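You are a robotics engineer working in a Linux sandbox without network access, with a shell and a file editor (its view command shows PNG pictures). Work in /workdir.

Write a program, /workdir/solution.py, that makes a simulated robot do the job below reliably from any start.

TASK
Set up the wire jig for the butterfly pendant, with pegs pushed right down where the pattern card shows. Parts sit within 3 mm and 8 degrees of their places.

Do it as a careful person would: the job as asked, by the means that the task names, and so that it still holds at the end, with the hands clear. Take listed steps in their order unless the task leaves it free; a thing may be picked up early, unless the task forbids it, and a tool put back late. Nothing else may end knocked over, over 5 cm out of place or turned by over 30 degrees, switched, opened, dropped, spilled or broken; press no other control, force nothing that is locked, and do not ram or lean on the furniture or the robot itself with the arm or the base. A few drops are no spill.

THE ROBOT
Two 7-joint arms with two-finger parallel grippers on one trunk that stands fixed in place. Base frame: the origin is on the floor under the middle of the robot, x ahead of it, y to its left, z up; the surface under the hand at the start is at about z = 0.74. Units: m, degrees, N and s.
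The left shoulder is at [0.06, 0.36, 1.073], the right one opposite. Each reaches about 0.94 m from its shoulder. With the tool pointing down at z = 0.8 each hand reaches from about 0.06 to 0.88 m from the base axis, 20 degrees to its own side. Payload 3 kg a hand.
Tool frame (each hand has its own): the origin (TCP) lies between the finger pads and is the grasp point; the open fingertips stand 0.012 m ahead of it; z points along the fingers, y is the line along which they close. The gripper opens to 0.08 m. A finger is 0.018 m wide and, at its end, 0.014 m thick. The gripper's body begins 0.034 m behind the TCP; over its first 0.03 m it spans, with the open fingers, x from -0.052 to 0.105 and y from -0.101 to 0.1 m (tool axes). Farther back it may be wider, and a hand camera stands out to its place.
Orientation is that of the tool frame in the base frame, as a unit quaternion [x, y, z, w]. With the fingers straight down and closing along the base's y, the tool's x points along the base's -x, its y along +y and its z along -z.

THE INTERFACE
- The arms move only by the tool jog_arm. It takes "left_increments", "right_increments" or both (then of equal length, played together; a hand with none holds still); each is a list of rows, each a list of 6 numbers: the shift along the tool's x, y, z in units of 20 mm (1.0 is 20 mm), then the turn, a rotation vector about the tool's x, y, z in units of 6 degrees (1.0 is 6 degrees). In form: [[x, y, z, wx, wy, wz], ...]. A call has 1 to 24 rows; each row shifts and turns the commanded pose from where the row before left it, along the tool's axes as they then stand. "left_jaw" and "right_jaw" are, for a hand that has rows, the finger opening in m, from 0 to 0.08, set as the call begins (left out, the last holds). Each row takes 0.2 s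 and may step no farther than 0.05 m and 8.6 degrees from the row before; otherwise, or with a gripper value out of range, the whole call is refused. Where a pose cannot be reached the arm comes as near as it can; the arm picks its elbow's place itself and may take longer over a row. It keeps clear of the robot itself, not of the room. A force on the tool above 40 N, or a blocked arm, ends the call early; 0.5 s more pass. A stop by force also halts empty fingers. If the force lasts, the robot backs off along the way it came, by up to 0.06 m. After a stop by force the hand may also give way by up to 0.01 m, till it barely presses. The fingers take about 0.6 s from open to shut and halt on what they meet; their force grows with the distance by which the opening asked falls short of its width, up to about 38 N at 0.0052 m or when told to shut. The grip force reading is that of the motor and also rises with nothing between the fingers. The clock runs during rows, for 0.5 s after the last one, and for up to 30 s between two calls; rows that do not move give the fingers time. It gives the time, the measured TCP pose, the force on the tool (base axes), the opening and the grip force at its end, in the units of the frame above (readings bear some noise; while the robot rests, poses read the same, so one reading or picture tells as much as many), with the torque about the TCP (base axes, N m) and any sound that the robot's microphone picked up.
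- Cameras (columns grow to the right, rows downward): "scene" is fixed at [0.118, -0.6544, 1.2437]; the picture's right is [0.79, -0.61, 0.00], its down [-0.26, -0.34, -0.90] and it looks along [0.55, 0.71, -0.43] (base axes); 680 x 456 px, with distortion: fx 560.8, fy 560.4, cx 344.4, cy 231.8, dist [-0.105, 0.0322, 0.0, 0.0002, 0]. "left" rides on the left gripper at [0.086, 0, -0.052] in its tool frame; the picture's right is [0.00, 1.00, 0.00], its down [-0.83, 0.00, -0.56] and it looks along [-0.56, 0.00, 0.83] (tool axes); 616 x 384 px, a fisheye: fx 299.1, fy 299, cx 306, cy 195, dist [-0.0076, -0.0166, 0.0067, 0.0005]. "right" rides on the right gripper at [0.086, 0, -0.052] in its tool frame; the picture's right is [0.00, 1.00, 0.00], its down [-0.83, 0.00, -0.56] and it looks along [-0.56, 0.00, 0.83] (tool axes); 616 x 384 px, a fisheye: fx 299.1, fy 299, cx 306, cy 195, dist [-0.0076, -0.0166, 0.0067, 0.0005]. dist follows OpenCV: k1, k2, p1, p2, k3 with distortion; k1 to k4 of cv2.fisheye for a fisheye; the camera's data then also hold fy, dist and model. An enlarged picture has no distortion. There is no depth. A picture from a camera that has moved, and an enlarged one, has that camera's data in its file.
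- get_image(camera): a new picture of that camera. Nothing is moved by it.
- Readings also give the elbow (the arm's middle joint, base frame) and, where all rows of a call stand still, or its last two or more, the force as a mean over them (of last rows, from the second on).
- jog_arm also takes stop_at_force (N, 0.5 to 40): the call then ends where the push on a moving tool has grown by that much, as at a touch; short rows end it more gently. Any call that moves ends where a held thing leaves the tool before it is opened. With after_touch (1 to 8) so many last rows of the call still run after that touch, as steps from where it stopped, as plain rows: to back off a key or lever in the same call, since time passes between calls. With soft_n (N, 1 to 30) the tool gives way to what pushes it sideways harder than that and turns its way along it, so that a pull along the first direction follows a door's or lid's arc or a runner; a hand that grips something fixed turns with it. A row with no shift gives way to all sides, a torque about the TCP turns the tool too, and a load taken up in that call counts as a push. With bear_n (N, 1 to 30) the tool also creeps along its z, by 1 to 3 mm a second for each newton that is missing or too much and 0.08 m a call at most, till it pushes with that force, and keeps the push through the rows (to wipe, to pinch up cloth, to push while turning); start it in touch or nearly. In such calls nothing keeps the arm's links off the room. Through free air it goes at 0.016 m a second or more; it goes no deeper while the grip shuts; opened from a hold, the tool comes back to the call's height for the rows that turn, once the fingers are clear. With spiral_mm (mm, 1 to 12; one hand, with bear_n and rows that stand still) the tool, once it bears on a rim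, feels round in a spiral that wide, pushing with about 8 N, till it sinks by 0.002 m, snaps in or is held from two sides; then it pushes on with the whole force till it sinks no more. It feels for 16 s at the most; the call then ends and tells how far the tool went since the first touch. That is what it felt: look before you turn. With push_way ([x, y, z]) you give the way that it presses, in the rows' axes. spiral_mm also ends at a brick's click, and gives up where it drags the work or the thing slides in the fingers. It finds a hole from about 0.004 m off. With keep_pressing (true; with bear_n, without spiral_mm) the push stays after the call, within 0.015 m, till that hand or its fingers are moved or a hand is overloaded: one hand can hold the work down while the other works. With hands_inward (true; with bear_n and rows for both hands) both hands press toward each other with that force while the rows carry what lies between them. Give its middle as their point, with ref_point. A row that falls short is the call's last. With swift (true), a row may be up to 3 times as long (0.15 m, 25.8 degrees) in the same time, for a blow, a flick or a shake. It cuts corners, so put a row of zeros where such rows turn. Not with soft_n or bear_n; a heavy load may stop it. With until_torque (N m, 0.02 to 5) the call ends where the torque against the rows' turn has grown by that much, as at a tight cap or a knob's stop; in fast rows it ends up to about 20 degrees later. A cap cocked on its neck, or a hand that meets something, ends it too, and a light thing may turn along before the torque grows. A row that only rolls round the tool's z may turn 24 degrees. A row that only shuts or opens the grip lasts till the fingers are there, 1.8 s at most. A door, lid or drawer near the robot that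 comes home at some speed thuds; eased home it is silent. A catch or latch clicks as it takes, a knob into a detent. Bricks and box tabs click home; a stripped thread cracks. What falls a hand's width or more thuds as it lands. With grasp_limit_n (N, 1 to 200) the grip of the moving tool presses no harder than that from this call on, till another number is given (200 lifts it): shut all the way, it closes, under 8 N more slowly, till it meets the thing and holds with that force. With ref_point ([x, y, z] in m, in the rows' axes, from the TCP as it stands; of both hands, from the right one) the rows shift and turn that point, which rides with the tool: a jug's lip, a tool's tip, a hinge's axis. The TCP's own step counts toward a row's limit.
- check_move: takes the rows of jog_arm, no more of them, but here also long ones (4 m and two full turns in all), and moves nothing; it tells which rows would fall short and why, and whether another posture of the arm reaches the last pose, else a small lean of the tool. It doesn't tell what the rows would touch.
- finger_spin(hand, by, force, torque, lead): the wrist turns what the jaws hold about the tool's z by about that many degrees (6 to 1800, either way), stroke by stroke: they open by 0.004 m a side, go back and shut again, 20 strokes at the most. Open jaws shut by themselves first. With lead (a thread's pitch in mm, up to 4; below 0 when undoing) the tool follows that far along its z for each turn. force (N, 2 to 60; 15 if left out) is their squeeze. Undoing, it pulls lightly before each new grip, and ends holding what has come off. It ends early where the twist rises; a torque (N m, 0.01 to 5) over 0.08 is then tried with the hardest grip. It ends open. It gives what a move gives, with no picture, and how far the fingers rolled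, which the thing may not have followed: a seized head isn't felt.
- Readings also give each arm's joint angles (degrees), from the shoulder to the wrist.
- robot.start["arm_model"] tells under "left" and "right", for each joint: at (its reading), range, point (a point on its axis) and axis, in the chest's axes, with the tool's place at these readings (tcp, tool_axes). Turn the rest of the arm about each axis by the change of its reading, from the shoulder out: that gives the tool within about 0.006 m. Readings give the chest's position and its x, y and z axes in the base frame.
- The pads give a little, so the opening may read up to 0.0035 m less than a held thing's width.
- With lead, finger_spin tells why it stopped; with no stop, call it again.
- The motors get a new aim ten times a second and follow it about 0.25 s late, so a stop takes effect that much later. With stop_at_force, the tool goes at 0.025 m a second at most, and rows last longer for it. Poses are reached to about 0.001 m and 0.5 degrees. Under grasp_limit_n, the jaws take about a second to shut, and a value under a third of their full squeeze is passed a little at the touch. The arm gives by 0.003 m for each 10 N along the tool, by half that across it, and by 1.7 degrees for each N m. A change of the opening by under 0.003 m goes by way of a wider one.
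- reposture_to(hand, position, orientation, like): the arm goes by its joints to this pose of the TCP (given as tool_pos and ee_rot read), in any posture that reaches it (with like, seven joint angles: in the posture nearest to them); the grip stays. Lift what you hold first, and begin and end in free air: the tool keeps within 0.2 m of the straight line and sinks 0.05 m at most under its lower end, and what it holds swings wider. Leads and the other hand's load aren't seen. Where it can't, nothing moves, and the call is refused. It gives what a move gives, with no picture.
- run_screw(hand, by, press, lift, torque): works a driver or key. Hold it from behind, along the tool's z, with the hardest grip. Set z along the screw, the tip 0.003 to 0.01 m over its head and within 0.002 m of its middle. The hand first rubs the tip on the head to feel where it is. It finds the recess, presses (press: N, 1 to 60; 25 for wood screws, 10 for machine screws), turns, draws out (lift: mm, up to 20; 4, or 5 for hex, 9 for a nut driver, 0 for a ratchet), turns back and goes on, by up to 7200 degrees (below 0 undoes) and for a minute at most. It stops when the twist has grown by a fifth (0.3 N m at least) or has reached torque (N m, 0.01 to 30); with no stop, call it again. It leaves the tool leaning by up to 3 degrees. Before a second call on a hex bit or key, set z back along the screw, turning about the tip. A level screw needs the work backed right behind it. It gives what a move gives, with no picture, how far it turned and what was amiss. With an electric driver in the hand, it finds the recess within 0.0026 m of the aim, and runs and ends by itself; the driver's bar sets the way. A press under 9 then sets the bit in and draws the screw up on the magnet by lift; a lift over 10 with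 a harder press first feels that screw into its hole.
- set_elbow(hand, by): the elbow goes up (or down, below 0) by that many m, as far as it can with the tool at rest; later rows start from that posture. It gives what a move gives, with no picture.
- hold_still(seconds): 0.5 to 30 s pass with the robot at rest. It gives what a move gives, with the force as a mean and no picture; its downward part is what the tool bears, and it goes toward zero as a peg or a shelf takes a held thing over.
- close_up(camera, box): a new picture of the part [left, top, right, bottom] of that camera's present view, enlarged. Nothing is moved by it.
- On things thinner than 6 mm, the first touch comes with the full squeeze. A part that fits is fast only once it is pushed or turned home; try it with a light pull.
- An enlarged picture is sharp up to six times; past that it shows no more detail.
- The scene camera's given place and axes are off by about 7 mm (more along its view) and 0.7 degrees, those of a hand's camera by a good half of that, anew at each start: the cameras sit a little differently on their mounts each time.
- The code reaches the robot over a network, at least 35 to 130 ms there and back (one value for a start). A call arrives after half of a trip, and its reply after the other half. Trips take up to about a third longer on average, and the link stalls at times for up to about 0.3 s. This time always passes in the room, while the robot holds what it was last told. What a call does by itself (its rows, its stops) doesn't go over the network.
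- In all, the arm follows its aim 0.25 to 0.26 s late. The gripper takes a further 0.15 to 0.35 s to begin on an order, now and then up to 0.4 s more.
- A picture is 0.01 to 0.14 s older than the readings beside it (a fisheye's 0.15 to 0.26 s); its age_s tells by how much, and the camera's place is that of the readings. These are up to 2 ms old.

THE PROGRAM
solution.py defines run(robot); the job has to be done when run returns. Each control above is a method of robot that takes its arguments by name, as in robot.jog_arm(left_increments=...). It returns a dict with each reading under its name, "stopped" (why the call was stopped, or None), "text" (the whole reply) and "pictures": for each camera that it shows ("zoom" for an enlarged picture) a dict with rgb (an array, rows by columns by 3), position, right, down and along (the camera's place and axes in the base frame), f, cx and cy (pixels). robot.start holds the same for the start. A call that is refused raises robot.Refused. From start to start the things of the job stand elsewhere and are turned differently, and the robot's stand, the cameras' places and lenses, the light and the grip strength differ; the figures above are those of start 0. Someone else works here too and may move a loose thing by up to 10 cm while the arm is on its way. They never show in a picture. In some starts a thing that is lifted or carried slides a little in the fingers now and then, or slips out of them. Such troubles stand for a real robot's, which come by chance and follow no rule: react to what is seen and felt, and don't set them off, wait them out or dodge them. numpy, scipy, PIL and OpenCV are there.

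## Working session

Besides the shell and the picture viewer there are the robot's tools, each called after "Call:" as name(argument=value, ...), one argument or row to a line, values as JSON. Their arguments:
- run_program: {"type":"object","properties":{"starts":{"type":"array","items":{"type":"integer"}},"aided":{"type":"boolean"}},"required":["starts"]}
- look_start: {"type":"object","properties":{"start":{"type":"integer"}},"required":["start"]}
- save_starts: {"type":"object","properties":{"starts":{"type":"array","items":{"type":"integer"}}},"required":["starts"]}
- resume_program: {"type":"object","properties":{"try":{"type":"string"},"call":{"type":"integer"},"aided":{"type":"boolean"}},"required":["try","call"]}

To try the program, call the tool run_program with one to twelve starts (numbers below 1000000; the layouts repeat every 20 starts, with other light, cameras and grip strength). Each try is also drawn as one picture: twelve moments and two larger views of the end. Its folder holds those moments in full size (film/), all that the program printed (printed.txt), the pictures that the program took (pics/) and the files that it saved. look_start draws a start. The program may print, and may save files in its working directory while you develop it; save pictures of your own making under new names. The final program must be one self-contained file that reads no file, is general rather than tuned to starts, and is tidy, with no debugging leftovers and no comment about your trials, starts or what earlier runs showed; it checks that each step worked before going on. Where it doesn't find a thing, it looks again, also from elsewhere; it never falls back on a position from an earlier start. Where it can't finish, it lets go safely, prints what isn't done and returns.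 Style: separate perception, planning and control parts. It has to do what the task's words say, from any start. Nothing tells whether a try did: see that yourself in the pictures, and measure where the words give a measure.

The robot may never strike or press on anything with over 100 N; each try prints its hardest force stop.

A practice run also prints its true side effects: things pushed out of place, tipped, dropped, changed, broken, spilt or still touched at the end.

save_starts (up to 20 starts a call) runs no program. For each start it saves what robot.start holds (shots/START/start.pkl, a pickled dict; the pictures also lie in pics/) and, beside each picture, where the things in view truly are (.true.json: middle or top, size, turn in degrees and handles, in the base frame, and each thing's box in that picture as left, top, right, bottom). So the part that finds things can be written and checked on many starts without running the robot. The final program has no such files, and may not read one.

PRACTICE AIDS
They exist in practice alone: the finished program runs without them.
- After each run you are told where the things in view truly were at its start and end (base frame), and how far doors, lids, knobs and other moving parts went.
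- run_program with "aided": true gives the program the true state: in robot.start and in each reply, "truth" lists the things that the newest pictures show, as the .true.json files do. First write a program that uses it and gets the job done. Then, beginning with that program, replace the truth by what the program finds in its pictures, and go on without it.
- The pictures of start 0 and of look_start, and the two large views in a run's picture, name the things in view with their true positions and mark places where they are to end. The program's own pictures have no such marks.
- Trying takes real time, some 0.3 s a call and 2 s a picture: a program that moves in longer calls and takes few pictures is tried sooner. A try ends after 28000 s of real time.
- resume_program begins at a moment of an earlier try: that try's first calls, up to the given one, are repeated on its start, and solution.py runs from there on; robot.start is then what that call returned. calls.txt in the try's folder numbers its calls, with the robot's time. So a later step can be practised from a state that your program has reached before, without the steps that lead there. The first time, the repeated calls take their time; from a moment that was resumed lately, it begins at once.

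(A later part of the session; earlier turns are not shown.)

View /workdir/runs/023_start2004/film.png

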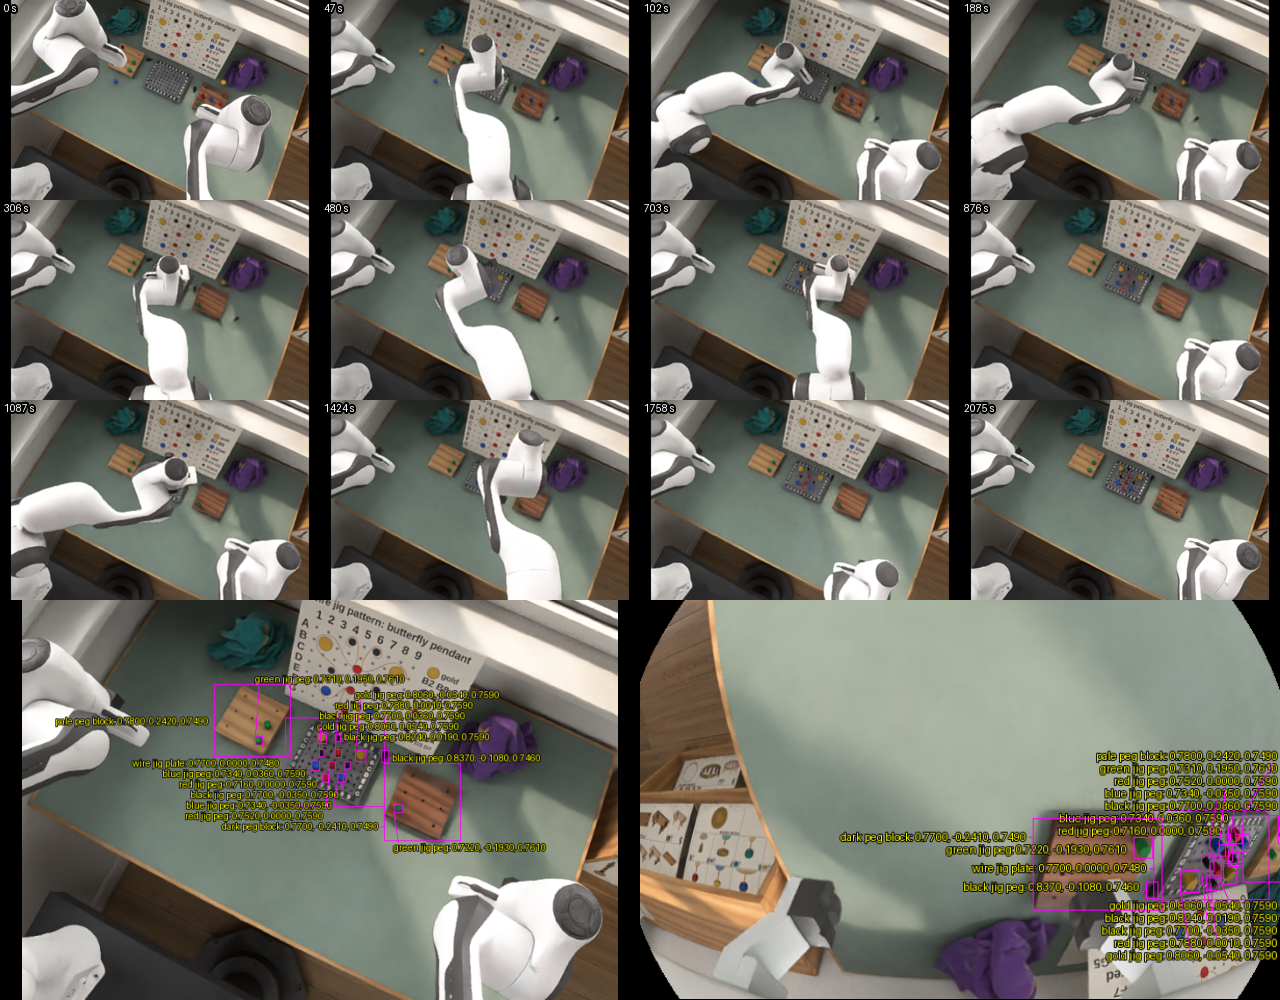

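```bash
cd /workdir; cat src/10_head.py src/60_plan.py src/65_grasps.py
```

```text
"""Set up a wire jig: read the pattern card and push the pegs into the plate."""
import contextlib
import itertools
from dataclasses import dataclass

import cv2
import numpy as np
from scipy import ndimage
from scipy.optimize import least_squares, minimize
from scipy.spatial import cKDTree
from scipy.spatial.transform import Rotation

# Dimensions of the kit, in metres.
TABLE_Z = 0.74
PITCH = 0.018
COLUMNS, ROWS = 9, 7
PLATE_SIZE = np.array([0.200, 0.164, 0.016])
BLOCK_SIZE = np.array([0.144, 0.144, 0.018])
HOLE_RADIUS = 0.0026
CARD_PITCH, CARD_SLOPE, CARD_GRID_HEIGHT = 0.0297, 60.0, 0.112
CARD_EDGES = np.array([[-0.168, -0.118], [0.252, 0.178]])
HEAD_LENGTH, CHAMFER = 0.018, 0.001
PIN_LENGTH, PIN_RADIUS, TIP_RADIUS = 0.012, 0.0024, 0.0016
HEAD_RADIUS = {"gold": 0.012, "blue": 0.0095, "green": 0.0085, "red": 0.008, "black": 0.0065}

FINGERTIP, FINGER_HALF_WIDTH = 0.0123, 0.009

TABLE_TINT, TABLE_BRIGHTNESS = np.array([0.948, 1.057, 0.995]), 155.0
WORK_AREA = ((0.25, 1.1), (-0.75, 0.85))
CLUTTER_STEP = 0.005
TALL = 0.25
CLOSE_RANGE = 0.24

UP = np.array([0.0, 0.0, 1.0])
TOOL_DOWN = np.diag([-1.0, 1.0, -1.0])
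SIDE = {"left": 1.0, "right": -1.0}
OTHER = {"left": "right", "right": "left"}


def rot(axis, degrees):
    return Rotation.from_euler(axis, degrees, degrees=True).as_matrix()


def unit(vector):
    return vector / np.linalg.norm(vector, axis=-1, keepdims=True)


def wrap(degrees):
    return (degrees + 180.0) % 360.0 - 180.0


def heading(vector):
    return np.degrees(np.arctan2(vector[1], vector[0]))


def angle_between(a, b):
    return np.degrees(np.arccos(np.clip(unit(a) @ unit(b), -1.0, 1.0)))


def box_points(low, high, step):
    axes = [np.linspace(a, b, 1 + int(np.ceil((b - a) / step))) for a, b in zip(low, high)]
    return np.stack(np.meshgrid(*axes), axis=-1).reshape(-1, 3)


@dataclass
class Pose:
    """A rigid frame: origin p, and axes as the columns of R."""
    p: np.ndarray
    R: np.ndarray

    def __matmul__(self, other):
        return Pose(self.p + self.R @ other.p, self.R @ other.R)

    def inverse(self):
        return Pose(-self.R.T @ self.p, self.R.T)

    def to_world(self, points):
        return np.asarray(points) @ self.R.T + self.p

    def to_local(self, points):
        return (np.asarray(points) - self.p) @ self.R

    def shifted(self, offset):
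        return Pose(self.p + offset, self.R)

    def is_near(self, other, distance, radians=0.05):
        return np.linalg.norm(self.p - other.p) < distance and np.abs(self.R - other.R).max() < radians

    @staticmethod
    def from_vector(vector):
        return Pose(np.array(vector[:3], float), Rotation.from_rotvec(vector[3:6]).as_matrix())


CAMERA_MOUNT = Pose(np.array([0.086, 0.0, -0.052]), rot("y", -34.3) @ rot("z", 90))


# ----------------------------------------------------------------------------
# Planning: reach, clearance, viewpoints and routes
# ----------------------------------------------------------------------------

def tool_turn(yaw=0.0, lean=0.0, roll=0.0):
    """Tool axes, fingers down; with lean the fingertips point ahead and the camera dips."""
    return rot("z", yaw) @ rot("x", roll) @ rot("y", -lean) @ TOOL_DOWN


def viewing_pose(point, distance, turn, elevation=22.0):
    """Tool pose that has a point at this distance and this angle off the tool's axis in its camera."""
    ray = rot("y", -elevation) @ UP
    return Pose(point - turn @ (CAMERA_MOUNT.p + distance * ray), turn)


class Reach:
    """What one arm can reach, and paths that keep its last joint within its range."""

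    def __init__(self, name, readings):
        self.side = SIDE[name]
        self.shoulder = np.add(readings["chest position"], readings["arm_model"][name]["point"][0])

    def bearing(self, point):
        return heading(point - self.shoulder)

    def split(self, pose):
        """A tool orientation as a tilt vector and a yaw that is unwrapped along the wrist's range."""
        axis = np.cross(-UP, pose.R[:, 2])
        tilt = axis / max(np.linalg.norm(axis), 1e-9) * angle_between(-UP, pose.R[:, 2])
        level = Rotation.from_rotvec(-tilt, degrees=True).as_matrix() @ pose.R
        middle = self.bearing(pose.p - 0.207 * pose.R[:, 2]) - 45 * self.side
        twist = wrap(heading(-level[:, 0]) - middle)
        return tilt, middle + twist, twist

    def stretch(self, pose):
        """Distance from the shoulder to the wrist."""
        offset = pose.to_local(self.shoulder)
        return np.hypot(np.hypot(offset[0], offset[1]) - 0.088, offset[2] + 0.207)

    def strain(self, pose):
        """Zero for an easy pose, growing towards the limits, infinite beyond them."""
        stretch, twist = self.stretch(pose), abs(self.split(pose)[2])
        if not 0.26 < stretch < 0.712 or twist > 150:
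            return np.inf
        excess = (stretch - 0.66) / 0.04, (0.33 - stretch) / 0.06, (twist - 110) / 40
        return sum(max(0, share) ** 2 for share in excess)

    def awkwardness(self, pose):
        """A mild preference for having the camera on the shoulder's side of the hand."""
        return abs(self.split(pose)[1] - self.bearing(pose.p)) / 300

    def path(self, start, end, step):
        (tilt_a, yaw_a, _), (tilt_b, yaw_b, _) = self.split(start), self.split(end)
        turn = np.hypot(np.linalg.norm(tilt_b - tilt_a), yaw_b - yaw_a)
        count = int(max(1, np.ceil(np.linalg.norm(end.p - start.p) / step), np.ceil(turn / 6.5)))
        for s in np.arange(1, count + 1) / count:
            tilt = Rotation.from_rotvec(tilt_a + s * (tilt_b - tilt_a), degrees=True).as_matrix()
            yield Pose(start.p + s * (end.p - start.p), tilt @ tool_turn(yaw_a + s * (yaw_b - yaw_a)))


# The hand without its fingers as boxes (low corner, high corner) in the tool frame.
HAND_BOXES = [((-0.022, -0.102, -0.110), (0.022, 0.102, -0.034)), ((-0.033, -0.100, -0.110), (0.033, 0.100, -0.060)),
              ((-0.053, -0.020, -0.090), (0.000, 0.020, -0.045)), ((0.000, -0.022, -0.095), (0.116, 0.022, -0.046)),
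              ((-0.060, -0.060, -0.300), (0.060, 0.060, -0.100))]


def hand_boxes(opening):
    boxes = list(HAND_BOXES)
    for half_width, thickness, back, front in ((0.009, 0.014, -0.006, FINGERTIP), (0.0105, 0.020, -0.018, -0.006),
                                               (0.0105, 0.028, -0.034, -0.018)):
        for inner in (opening / 2, -opening / 2 - thickness):
            boxes.append(((-half_width, inner, back), (half_width, inner + thickness, front)))
    return np.array(boxes)


def slab_points(slab):
    half = slab.size * [0.5, 0.5, 0.0]
    rim = box_points(-half, half, 0.003)
    rim = rim[np.any(np.abs(rim[:, :2]) > half[:2] - 1e-6, axis=1)]
    return slab.frame.to_world(np.vstack([rim, rim - 0.009 * UP, box_points(-half, half, 0.012)]))


class Obstacles:
    """Points on everything that a hand must keep off, in groups with a least and an easy distance."""

    def __init__(self, scene, apart_from=None):
        self.pegs = scene.seated_pegs() + [track.peg for track in scene.tracks
                                           if track is not apart_from and track.confidence > 0.7]
        tops = (level_grid(CLUTTER_STEP, TABLE_Z) + scene.heights[..., None] * UP)
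        cliff = scene.heights - ndimage.minimum_filter(scene.heights, 3)
        clutter = [tops[(scene.heights > 0) & (scene.heights < TALL)]]
        clutter += [tops[cliff > depth] - depth * UP for depth in np.arange(0.015, TALL, 0.015)]
        card = scene.card.to_world(box_points([*CARD_EDGES[0], 0], [*CARD_EDGES[1], 0], 0.007))
        slabs = [slab_points(slab) for slab in scene.slabs]
        pegs = [np.zeros((0, 3))] + [part for peg in self.pegs for part in peg.parts()]
        self.groups = [(np.vstack(slabs), 0.0008, 0.004), (np.vstack(pegs), 0.001, 0.008),
                       (card, 0.002, 0.016), (np.vstack(clutter), 0.0, 0.014)]

    def distances(self, pose, opening):
        """For each group, how far the hand is from it, up to 0.03 m."""
        boxes = hand_boxes(opening)
        low, high = boxes[:, 0].min(axis=0) - 0.03, boxes[:, 1].max(axis=0) + 0.03
        found = []
        for points, _, _ in self.groups:
            local = pose.to_local(points)
            local = local[np.all((local > low) & (local < high), axis=1)]
            beyond = np.maximum(boxes[:, None, 0] - local, local - boxes[:, None, 1])
            signed = np.sqrt(np.sum(np.maximum(beyond, 0) ** 2, axis=2)) + np.minimum(beyond.max(axis=2), 0)
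            found.append(signed.min(initial=0.03))
        return np.array(found)

    def tightness(self, pose, opening, leeway=0.0):
        """Zero with room to spare, infinite where the hand would touch something."""
        least, easy = np.array([group[1:] for group in self.groups]).T
        distances = self.distances(pose, opening)
        if np.any(distances < least - leeway):
            return np.inf
        return 3 * np.sum(np.maximum((easy - distances) / (easy - least), 0) ** 2)

    def free_spot(self, side):
        """A point on the bare table before one arm, with room all round it and as near the other arm as may be."""
        spots = box_points((0.46, -0.06, TABLE_Z), (0.58, 0.36, TABLE_Z), 0.02) * [1, side, 1]
        room = cKDTree(np.vstack([group[0] for group in self.groups])[:, :2]).query(spots[:, :2])[0]
        return spots[np.argmax(np.minimum(room, 0.08) - 0.05 * np.linalg.norm(spots[:, :2] - [0.52, 0.0], axis=1))]


def cheapest(options, extra_cost):
    """(total, option) that is least among (cost, option) pairs; extra_cost is never negative."""
    best = np.inf, None
    for cost, option in sorted(options, key=lambda pair: pair[0]):
        if cost >= best[0]:
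            break
        best = min(best, (cost + extra_cost(option), option), key=lambda pair: pair[0])
    return best


def parking_pose(hand):
    return Pose(np.array([0.57, 0.42 * SIDE[hand], 0.96]), tool_turn())


def survey_poses(hand, count):
    """Poses that cover one half of the table; they differ a little from one survey to the next."""
    shift = (0.0, -0.03, -0.015)[(count - 1) % 3]
    for x, y in ((0.5, 0.42), (0.72, 0.42), (0.72, 0.13), (0.5, 0.13)):
        yield Pose(np.array([x + shift, (y + shift) * SIDE[hand], 1.0]), tool_turn(0, -12))


def card_poses():
    for hand, x, y in (("right", 0.52, -0.05), ("right", 0.55, 0.03), ("right", 0.55, -0.15), ("left", 0.52, 0.15)):
        yield hand, Pose(np.array([x, y, 1.03]), tool_turn(0, 35))


def calibration_poses(reach, point):
    """Poses that show the plate from different sides and distances."""
    for turn, lean, distance in ((-70, 0, 0.2), (0, -10, 0.25), (70, 0, 0.2), (0, 18, 0.18)):
        turns = [tool_turn(reach.bearing(point) + share * turn, lean + 30 * (1 - share))
                 for share in (1.0, 0.8, 0.6, 0.4)]
        options = [viewing_pose(point, distance, axes) for axes in turns]
        yield from [pose for pose in options if reach.strain(pose) < 1.2][:1]


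def plan_viewpoint(reaches, obstacles, point, distance, slant):
    """(hand, pose) whose camera looks down at a point as nearly at this slant as there is room for, or None."""
    options = []
    for (hand, reach), turn, lean, elevation, extra in itertools.product(
            reaches.items(), range(-180, 180, 30), (-10, 0, 12, 24, 36), (12, 24), (0, 0.04, 0.1, 0.2)):
        pose = viewing_pose(point, distance + extra, tool_turn(reach.bearing(point) + turn, lean), elevation)
        overreach = max(0, -SIDE[hand] * point[1])
        cost = ((lean + elevation - slant) / 15) ** 2 + abs(turn) / 120 + 20 * extra + 5 * overreach
        options.append((cost, (hand, pose)))

    def difficulty(option):
        hand, pose = option
        return reaches[hand].strain(pose) + obstacles.tightness(pose, 0.08, -0.015)

    return cheapest(options, difficulty)[1]


def search_points(scene):
    """Places for a closer look: where pegs were last handled, behind the blocks, then all the table."""
    likely = [peg.middle for peg in scene.tried[-1:]] + [scene.plate.frame.p]
    likely += [block.frame.p + [0.05, 0.0, 0.0] for block in scene.blocks]
    grid = box_points((0.36, -0.54, TABLE_Z), (0.84, 0.54, TABLE_Z), 0.18)
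    grid = grid[~behind_card(scene.card, scene.card.p + 100 * UP, grid, -0.08)]
    return likely[::-1] + sorted(grid, key=lambda point: (abs(point[1]) > 0.4, point[1]))


def plan_route(reach, obstacles, start, end, opening):
    """Waypoints from one pose over the table to another: up, across and down."""
    at_ends = np.minimum(obstacles.distances(start, opening), obstacles.distances(end, opening))
    wanted = np.minimum(at_ends - 0.002, 0.02)
    for height, farthest in ((0.83, 1.0), (0.88, 1.0), (0.88, 0.68), (0.94, 0.68), (1.0, 0.6)):
        rises = [pose.shifted(max(height - pose.p[2], 0) * UP) for pose in (start, end)]
        drawn_in = [pose.shifted([min(farthest - pose.p[0], 0), 0, 0]) for pose in rises]
        route = [rises[0], *drawn_in, rises[1], end]
        poses = [pose for a, b in zip(route, route[1:-1]) for pose in reach.path(a, b, 0.03)]
        if all(np.all(obstacles.distances(pose, opening) >= wanted) for pose in poses):
            break
    return route


# ----------------------------------------------------------------------------
# Planning: grasps, and how each peg gets to its hole
# ----------------------------------------------------------------------------

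HOVER = 0.04
RELEASE_PLAY = 0.005
PAD_GIVE = 0.0013
MOST_ATTEMPTS = 5


@dataclass
class Grasp:
    """A tool pose on a peg, the jaw's opening on the way in, and the width that it closes on."""
    pose: Pose
    opening: float
    width: float


@dataclass
class Plan:
    """Which hand picks a peg up and how; which hand sets it where, or none if it is only moved."""
    picker: str
    grasp: Grasp
    placer: str = None
    cell: tuple = None
    lean: float = 0.0


def pinch(point, turn, depth, aside=0.0):
    """Tool pose with a point so far behind the fingertips and so far off the pads' middle line."""
    return Pose(point - turn @ [aside, 0.0, FINGERTIP - depth], turn)


def head_pinch(peg, turn):
    """Tool pose that holds a head from its top end and stays clear of the shoulder's plane."""
    sine, _, cosine = np.abs(peg.axis @ turn)
    half_hold = (HEAD_LENGTH - 0.004 - FINGER_HALF_WIDTH * sine) / 2
    return pinch(peg.at(half_hold - HEAD_LENGTH), turn, half_hold / cosine)


def head_grasps(peg, lean):
    for yaw in range(0, 360, 15):
        yield 0.0, Grasp(head_pinch(peg, tool_turn(yaw, lean)), 2 * peg.radius + 0.009, 2 * peg.radius)


def pin_grasps(peg):
    """Grasps that leave the head free for the other hand."""
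    if peg.lying:
        for turn, roll, opening in itertools.product((0, 180), (0, -7, 7), (0.016, 0.011)):
            axes = tool_turn(heading(peg.axis) + turn, 0, roll)
            room = peg.radius - 0.0015 - (opening / 2 + 0.014) * np.sin(np.radians(abs(roll)))
            pose = pinch(peg.at(FINGER_HALF_WIDTH + 0.002), axes, min(room, 0.006))
            yield abs(roll) / 6 + 0.5 * (opening < 0.016), Grasp(pose, opening, 2 * PIN_RADIUS)
    else:
        for yaw in range(0, 360, 15):
            yield 0.0, Grasp(pinch(peg.at(0.0085), tool_turn(yaw, 18), 0.0042), 0.014, 2 * PIN_RADIUS)


def squeeze(surface, pose):
    """(cost, centred pose, width) of closing the pads on a thing given by points on its surface."""
    local = pose.to_local(surface)
    local = local[(np.abs(local[:, 0]) < FINGER_HALF_WIDTH + 0.001) & (local[:, 2] < FINGERTIP + 0.001)]
    if len(local) < 2:
        return np.inf, pose, 0.0
    low, high = local[:, 1].min(), local[:, 1].max()
    contacts = np.array([local[np.abs(local[:, 1] - face) < 0.0004].mean(axis=0) for face in (low, high)])
    skew = angle_between(contacts[1] - contacts[0], np.array([0.0, 1.0, 0.0]))
    inset = min(FINGER_HALF_WIDTH - np.abs(contacts[:, 0]).max(), FINGERTIP - contacts[:, 2].max())
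    cost = (skew / 20) ** 2 + (max(0.005 - inset, 0) / 0.0025) ** 2 if skew < 30 and inset > 0.0018 else np.inf
    return cost, pose.shifted(pose.R[:, 1] * (low + high) / 2), high - low


def shifting_grasps(peg):
    """Any grasps that will do for moving a peg out of a tight or distant place."""
    if not peg.lying:
        upright = Peg(peg.colour, peg.middle - HEAD_LENGTH / 2 * UP, -UP)
        for lean in (0, 10, 20, 27):
            yield from ((lean / 20, grasp) for _, grasp in head_grasps(upright, lean))
        return
    surface = peg.surface()
    for turn, lean in itertools.product(range(0, 360, 10), (0, 10, -10, 18, -20, -30)):
        axes = tool_turn(heading(peg.axis) + turn, lean)
        sine, cosine = np.sin(np.radians(lean)), np.cos(np.radians(lean))
        for aside in np.arange(-0.008, 0.0081, 0.002):
            depth = min((peg.radius - 0.0015 - FINGER_HALF_WIDTH * abs(sine) + aside * sine) / cosine, 0.007)
            cost, pose, width = squeeze(surface, pinch(peg.middle, axes, depth, aside))
            yield cost + abs(lean) / 30, Grasp(pose, width + 0.009, width)
            yield cost + abs(lean) / 30 + 0.6, Grasp(pose, width + 0.005, width)


def insertion_pose(held, hole, yaw):
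    """Tool pose that seats a peg, given in the tool frame, upright in a hole."""
    turn = tool_turn(yaw, np.degrees(np.arctan2(held.axis[0], held.axis[2])))
    return Pose(hole - turn @ held.shoulder, turn)


def handover_poses(giver, held, lean):
    """Poses in which the giver offers a peg's head between the arms and the other hand holds it."""
    side = SIDE[giver]
    tilt = (180 - angle_between(UP, -held.axis) + lean) / 2
    turn = rot("x", -side * tilt) @ tool_turn(-90 * side * np.sign(held.axis[0]))
    offer = Pose([0.55, 0.0, 0.87 + 0.0025 * max(tilt - 55, 0)] - turn @ held.shoulder, turn)
    return offer, head_pinch(held.carried_by(offer), rot("x", side * tilt) @ tool_turn(90 * side))


def best_grasp(reach, obstacles, grasps, leeway):
    """(total cost, grasp) that is best among (cost, grasp) pairs."""
    options = [(cost + reach.strain(grasp.pose) + reach.awkwardness(grasp.pose), grasp) for cost, grasp in grasps]
    return cheapest(options, lambda grasp: obstacles.tightness(grasp.pose, grasp.opening, leeway))


def plan_insertion(reach, obstacles, held, hole, leeway):
    """(cost, grasp as it is when the held peg is seated)."""
    if any(np.linalg.norm((np.vstack(peg.parts()) - hole)[:, :2], axis=1).min() < held.radius + 0.003
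           for peg in obstacles.pegs):
        return np.inf, None
    width = 2 * held.radius
    grasps = [(0.0, Grasp(insertion_pose(held, hole, yaw), width + RELEASE_PLAY, width)) for yaw in range(0, 360, 15)]
    return best_grasp(reach, obstacles, grasps, leeway)


def plan_set_down(reach, obstacles, pose, held):
    """Tool pose at a free spot in which the held peg, or else the fingertips, just reach the table."""
    spot = obstacles.free_spot(reach.side)
    lean = np.degrees(np.arctan2(held.axis[0], held.axis[2]) if held.axis[2] > 0.85 else np.arcsin(-pose.R[2, 0]))
    turn = tool_turn(reach.bearing(spot), np.clip(lean, -30, 20))
    depths = np.vstack([*held.parts(), hand_boxes(0.0)[len(HAND_BOXES)]]) @ -turn[2]
    return Pose(spot + max(depths.max(), FINGERTIP) * UP, turn)


def next_peg(scene):
    """The peg to turn to next: first any that are in the way or might fall over."""
    def urgency(track):
        manner = ("on its pin", "seated", "lying", "on its head").index(track.stance[0])
        return (scene.attempts(track.peg), track.confidence < 0.7, not scene.plate.covers(track.peg.middle), manner,
                -track.peg.middle[1])

    wanted = [track for track in scene.tracks
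              if scene.open_cells(track.colour) and scene.attempts(track.peg) < MOST_ATTEMPTS]
    return min(wanted, key=urgency, default=None)


class Planner:
    """Chooses hands, grasps and holes for one peg among the obstacles."""

    def __init__(self, scene, reaches, track):
        self.scene, self.reaches, self.peg = scene, reaches, track.peg
        self.obstacles = Obstacles(scene, track)
        self.leeway = 0.001 * max(scene.attempts(track.peg) - 1, 0)

    def _best(self, hand, grasps):
        """The best of these grasps, with a dislike for any that has been tried already."""
        grasps = [(cost + 3 * sum(grasp.pose.is_near(pose, 0.005, 0.3) for pose in self.scene.grasps_tried), grasp)
                  for cost, grasp in grasps]
        return best_grasp(self.reaches[hand], self.obstacles, grasps, self.leeway)

    def _best_cell(self, hand, lean):
        """(cost, cell); each hand favours the holes that are far from the other one."""
        upright = Peg(self.peg.colour, np.zeros(3), -UP)
        held = upright.carried_by(head_pinch(upright, tool_turn(0, lean)).inverse())
        scene, reach = self.scene, self.reaches[hand]
        options = [(0.5 + 5 * SIDE[hand] * (scene.plate.frame.p[1] - scene.hole(cell)[1]), cell)
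                   for cell in scene.open_cells(self.peg.colour)]
        return cheapest(options, lambda cell: plan_insertion(reach, self.obstacles, held, scene.hole(cell), 0.0)[0])

    def _ways(self):
        """(cost, plan) pairs; a peg that is only moved has yet to be set afterwards."""
        shifting = [option for option in shifting_grasps(self.peg) if option[0] < np.inf]
        for hand in self.reaches:
            if self.peg.upright:
                picks = [(hand, lean, *self._best(hand, head_grasps(self.peg, lean))) for lean in (0, 8, 15, 20, 24)]
            else:
                pick = self._best(hand, pin_grasps(self.peg))
                picks = [(OTHER[hand], lean, *pick) for lean in (15, 20, 24)]
            easiest_setting = 10.0
            for placer, lean, pick_cost, grasp in picks:
                cell_cost, cell = self._best_cell(placer, lean)
                setting = cell_cost + (lean / 20) ** 2
                easiest_setting = min(easiest_setting, setting)
                yield pick_cost + setting, Plan(hand, grasp, placer, cell, lean)
            pick_cost, grasp = self._best(hand, shifting)
            yield pick_cost + (7.4 if self.peg.upright else 2.8) + easiest_setting, Plan(hand, grasp)

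    def plan(self):
        return cheapest(self._ways(), lambda plan: 2 * max(0.0, -SIDE[plan.picker] * self.peg.shoulder[1]))[1]
```

```bash
cd /workdir; cat src/45_scene.py src/70_control.py; cat dev/short.py; cat dev/build.sh
```

```text
# ----------------------------------------------------------------------------
# Perception: peg blocks and everything else on the table
# ----------------------------------------------------------------------------

@dataclass(eq=False)
class Slab:
    """The plate or a peg block; its frame lies in the middle of its top face."""
    frame: Pose
    size: np.ndarray

    @property
    def top(self):
        return TABLE_Z + self.size[2]

    def corners(self):
        shares = [(x, y, z) for z in (0, -1) for x in (-0.5, 0.5) for y in (-0.5, 0.5)]
        return self.frame.to_world(shares * self.size)

    def covers(self, points, margin=0.0):
        return np.all(np.abs(self.frame.to_local(points)[..., :2]) < self.size[:2] / 2 + margin, axis=-1)


def level_grid(step, height):
    x, y = np.meshgrid(np.arange(*WORK_AREA[0], step), np.arange(*WORK_AREA[1], step), indexing="ij")
    return np.dstack([x, y, np.full_like(x, height)])


def wood_likeness(rgb):
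    green, warm = tints(rgb)
    return ramp(warm - green, 0.0, 0.25)


def block_at(place):
    return Slab(Pose(np.array([*place[:2], TABLE_Z + BLOCK_SIZE[2]]), rot("z", place[2])), BLOCK_SIZE)


def fit_block(views, place):
    """The wooden block that the views show near (x, y, yaw), or None."""
    middle = block_at(place).frame.p
    patches = [Patch(view, middle, 0.14, 0.001) for view in views]
    for patch in patches:
        patch.weigh(wood_likeness(patch.rgb))

    def score(x):
        return sum(patch.score([block_at(x).corners()]) for patch in patches) - np.abs(x - place) @ [3000, 3000, 3]

    block = block_at(best_near(score, place, [0.005, 0.005, 4]))
    return block if max(patch.agreement([block.corners()], 6) for patch in patches) > 0.5 else None


def find_blocks(views):
    points = level_grid(0.004, TABLE_Z + BLOCK_SIZE[2])
    seen = np.array([view.sees(points) for view in views])
    wood = np.array([wood_likeness(sample(view.rgb, view.project(points))) for view in views])
    mask = ((wood * seen).sum(axis=0) > 0.6 * seen.sum(axis=0) + 0.1).astype(np.uint8)
    blocks = []
    for outline in cv2.findContours(mask, cv2.RETR_LIST, cv2.CHAIN_APPROX_SIMPLE)[0]:
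        (column, row), sides, angle = cv2.minAreaRect(outline)
        if np.abs(np.multiply(sides, 0.004) - BLOCK_SIZE[:2]).max() < 0.03:
            middle = points[int(row), int(column)]
            above = sorted((view for view in views if view.sees(middle)), key=lambda view: steepness(view, middle))
            blocks.append(above and fit_block(above[:3], [*middle[:2], -angle]))
    return [block for block in blocks if block]


def behind_card(card, eye, points, margin=0.0):
    """Whether the card stands between an eye and the points."""
    eye, points = card.to_local(eye), card.to_local(points)
    depth = np.minimum(points[..., 2:], -1e-9)
    crossing = (eye + (points - eye) * eye[2] / (eye[2] - depth))[..., :2]
    on_card = np.all((crossing > CARD_EDGES[0] - margin) & (crossing < CARD_EDGES[1] + margin), axis=-1)
    return on_card & (points[..., 2] < 0)


def table_and_cloth(view):
    """Masks of the pixels that show the bare table, glare on it included, and of those that show coloured cloth."""
    green, warm = tints(cv2.GaussianBlur(view.rgb, (0, 0), 1.0))
    likely = (green > 0.03) & (green < 0.2) & (np.abs(warm) < 0.4)
    usual_green, usual_warm = (np.median(tint[likely]) if likely.any() else 0.0 for tint in (green, warm))
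    table = (green > 0.4 * usual_green) & (green < usual_green + 0.08) & (np.abs(warm - usual_warm) < 0.25)
    table |= view.rgb.min(axis=-1) > 220
    cloth = (np.abs(green - usual_green / 2) > 0.13) & (warm < usual_warm - 0.05)
    return table, cv2.morphologyEx(cloth.astype(np.uint8), cv2.MORPH_CLOSE, np.ones((15, 15))) > 0


def clutter_heights(views, card, slabs):
    """Heights over the work area: a cloth rises as a heap from its rim, and the table's surroundings count as tall."""
    def broad(mask):
        return ndimage.binary_dilation(ndimage.binary_erosion(mask, iterations=4), iterations=7, mask=mask)

    floor = level_grid(CLUTTER_STEP, TABLE_Z + 0.005)
    seen, table, cloth = np.zeros((3, *floor.shape[:2]), bool)
    for view in views:
        pixels = np.clip(np.round(view.project(floor)), 0, view.size - 1).astype(int)
        visible = view.sees(floor) & ~behind_card(card, view.pose.p, floor, 0.005)
        visible &= np.linalg.norm((floor - view.pose.p)[..., :2], axis=-1) < 0.45
        shows_table, shows_cloth = (mask[pixels[..., 1], pixels[..., 0]] for mask in table_and_cloth(view))
        seen, table, cloth = seen | visible, table | visible & shows_table, cloth | visible & shows_cloth
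    known = [slab.covers(floor, 0.01) for slab in slabs] + [behind_card(card, card.p + 100 * UP, floor, 0.01)]
    covered = seen & ~table & ~np.any(known, axis=0)
    heaps = ndimage.binary_fill_holes(broad(covered & cloth))
    inward = CLUTTER_STEP * ndimage.distance_transform_edt(heaps)
    return np.minimum(inward + 10 * inward ** 2, 0.13) + TALL * broad(covered & ~heaps & (floor[..., 0] > 0.4))


class Scene:
    """What is known of the table."""

    def __init__(self):
        self.plate = self.card = self.pattern = None
        self.blocks, self.tracks = [], []
        self.heights = np.zeros(level_grid(CLUTTER_STEP, TABLE_Z).shape[:2])
        self.seated = []
        self.tried, self.grasps_tried = [], []

    @property
    def slabs(self):
        return [self.plate] + self.blocks

    def hole(self, cell):
        return self.plate.frame.to_world(cell_offsets(cell))

    def open_cells(self, colour=None):
        return [cell for cell, wanted in self.pattern.items() if cell not in self.seated and colour in (None, wanted)]

    def peg_in(self, cell):
        return Peg(self.pattern[cell], self.hole(cell), -UP, sunk=True)

    def seated_pegs(self):
        return [self.peg_in(cell) for cell in self.seated]

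    def attempts(self, peg):
        """How often the job has turned to a peg at this place."""
        return sum(other.colour == peg.colour and np.linalg.norm(other.middle - peg.middle) < 0.02
                   for other in self.tried)

    def forget(self, track):
        self.tracks = [other for other in self.tracks if other is not track]

    def on_clear_ground(self, view, point):
        """Whether a point seen in a view is neither print on the card nor a fleck on the clutter."""
        index = np.round((circle(point, UP, 0.012)[:, :2] - np.array(WORK_AREA)[:, 0]) / CLUTTER_STEP).astype(int)
        inside = np.all((index >= 0) & (index < self.heights.shape))
        uncluttered = inside and np.mean(self.heights[tuple(index.T)] > 0) < 0.8
        return uncluttered and not behind_card(self.card, view.pose.p, point)

    def observe(self, view):
        """Bring the loose pegs up to date with a view; returns the tracks that it shows."""
        shown = []
        for colour, point in coloured_spots(view):
            ray = unit(point - view.pose.p)
            if any(peg.colour == colour and np.linalg.norm(np.cross(peg.middle - point, ray)) < 0.008
                   for peg in self.seated_pegs() + [track.peg for track in shown]):
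                continue
            sighting = self.on_clear_ground(view, point) and sight_peg(view, colour, point, self.slabs)
            if not sighting:
                continue
            track = min(self.tracks, key=lambda track: track.gap_to(sighting), default=None)
            if track and track.gap_to(sighting) < 0.009:
                track.add(sighting)
            else:
                track = Track(sighting)
                self.tracks.append(track)
            shown.append(track)
        self.tracks = [track for track in self.tracks if track in shown or not self._ought_to_show(view, track.peg)]
        return shown

    def observe_closely(self, view):
        """As observe, for a view that is near enough to place the blocks more exactly too."""
        for k, block in enumerate(self.blocks):
            if view.sees(block.corners()[:4]).sum() >= 2:
                self.blocks[k] = fit_block([view], [*block.frame.p[:2], heading(block.frame.R[:, 0])]) or block
        return self.observe(view)

    @staticmethod
    def _ought_to_show(view, peg):
        near = np.linalg.norm(peg.middle - view.pose.p) < CLOSE_RANGE and steepness(view, peg.middle) < 30
        return near and view.sees(circle(peg.middle, UP, 0.025)).all()


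# ----------------------------------------------------------------------------
# Control: one arm with its gripper and camera
# ----------------------------------------------------------------------------

EASY_POSTURE = [-5.0, 8.0, 0.0, 128.0, 0.0, 45.0, -5.0]


class Setback(Exception):
    """A step did not work out; the job takes stock and tries again."""
    weight = 1


class PegMissing(Setback):
    """A search of the whole table turned up no peg that can be picked."""
    weight = 4


class OutOfSight(Setback):
    """There is no room for a camera over some place."""


class Arm:
    def __init__(self, robot, name, readings):
        self.robot, self.name, self.readings = robot, name, readings
        self.reach = Reach(name, readings)
        self.lens = View(readings["pictures"][name], self.pose, self.opening)
        self.balance = colour_balance(self.lens)
        self.correction = None
        self.held = None

    @property
    def pose(self):
        turn = Rotation.from_quat(self.readings[f"{self.name}_ee_rot"]).as_matrix()
        return Pose(np.array(self.readings[f"{self.name}_tool_pos"], float), turn)

    @property
    def opening(self):
        return self.readings[f"{self.name}_grip_width"]

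    @property
    def contorted(self):
        shoulder, _, upper_arm = self.readings[f"{self.name}_joint angles"][:3]
        return abs(shoulder) > 70 or abs(upper_arm) > 30

    def jog(self, rows, jaw=None, **options):
        """Play rows; returns why the robot stopped early, or None."""
        if jaw is not None and abs(jaw - self.opening) > 0.0005:
            options[f"{self.name}_jaw"] = float(np.clip(jaw, 0.0, 0.08))
        for first in range(0, len(rows), 24):
            options[f"{self.name}_increments"] = np.asarray(rows[first:first + 24], float).tolist()
            reply = self.robot.jog_arm(**options)
            self.readings.update(reply)
            if reply["stopped"]:
                return reply["stopped"]
            options.pop(f"{self.name}_jaw", None)
        return None

    def move(self, *waypoints, step=0.04, rest=0, **options):
        """Go through the waypoints; returns why the robot stopped early, or None."""
        rows, last = [], self.pose
        for waypoint in waypoints:
            for pose in self.reach.path(last, waypoint, step):
                change = last.inverse() @ pose
                rows.append(np.r_[change.p / 0.02, Rotation.from_matrix(change.R).as_rotvec(degrees=True) / 6])
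                last = pose
        return self.jog(rows + [np.zeros(6)] * rest, **options)

    def go(self, *waypoints, rest=2, **options):
        """Move through free air; it is a setback to be stopped or to fall short."""
        for route in (waypoints, waypoints[-1:]):
            stopped = self.move(*route, rest=rest, **options)
            if stopped:
                raise Setback(stopped)
            if self.pose.is_near(waypoints[-1], 0.008):
                return
        raise Setback(f"the {self.name} hand falls short of {waypoints[-1].p.round(3)}")

    def straighten(self):
        """Bring the elbow back on top, with the hand where it is."""
        self.readings.update(self.robot.reposture_to(hand=self.name, position=self.pose.p.tolist(), like=EASY_POSTURE,
                                                     orientation=Rotation.from_matrix(self.pose.R).as_quat().tolist()))

    def approach(self, target, back):
        """Creep up to a pose from an offset; each stage makes up for the error left by the one before."""
        for offset in (back, 0.0, 0.0):
            if not self.pose.is_near(target, 0.0007) and self.move(target.shifted(offset), step=0.004, stop_at_force=4):
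                return

    def lift(self, height):
        self.go(self.pose.shifted(0.016 * UP), self.pose.shifted(height * UP), step=0.012)

    def grip(self, peg, width):
        """Shut the jaws on a peg; returns whether something of the right width is between them."""
        for _ in range(3):
            if not self.jog([np.zeros(6)], jaw=0.0):
                break
        if self.opening > 0.002:
            self.held = peg.carried_by(self.pose.inverse())
        return self.held is not None and -0.004 < self.opening - width < 0.001

    def let_go(self, play=RELEASE_PLAY):
        self.held = None
        self.jog([np.zeros(6)], jaw=self.opening + PAD_GIVE + play)

    def _view(self, picture):
        view = View(picture, self.pose, self.opening, self.correction)
        view.rgb = cv2.LUT(view.rgb, self.balance)
        return view

    def picture(self):
        return self._view(self.robot.get_image(camera=self.name)["pictures"][self.name])

    def look(self, point, half_size):
        """An enlarged picture of the surroundings of a point."""
        local = self.lens.pose.to_local(self.lens.tool.to_world(self.pose.to_local(point)))
        half = min(self.lens.focal[0] * np.arctan(half_size / np.linalg.norm(local)), 170)
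        middle = np.clip(self.lens.project_local(local), half, self.lens.size - half)
        reply = self.robot.close_up(camera=self.name, box=[int(v) for v in (*(middle - half), *(middle + half))])
        return self._view(reply["pictures"]["zoom"])


MOST_SETBACKS=5
#!/bin/bash
cd /workdir; cat src/[0-9]*.py > solution.py
[ "$1" = final ] || cat dev/rec.py $@ >> solution.py
python -m pyflakes solution.py 2>/dev/null; python -c "import ast;ast.parse(open('/workdir/solution.py').read())"
```

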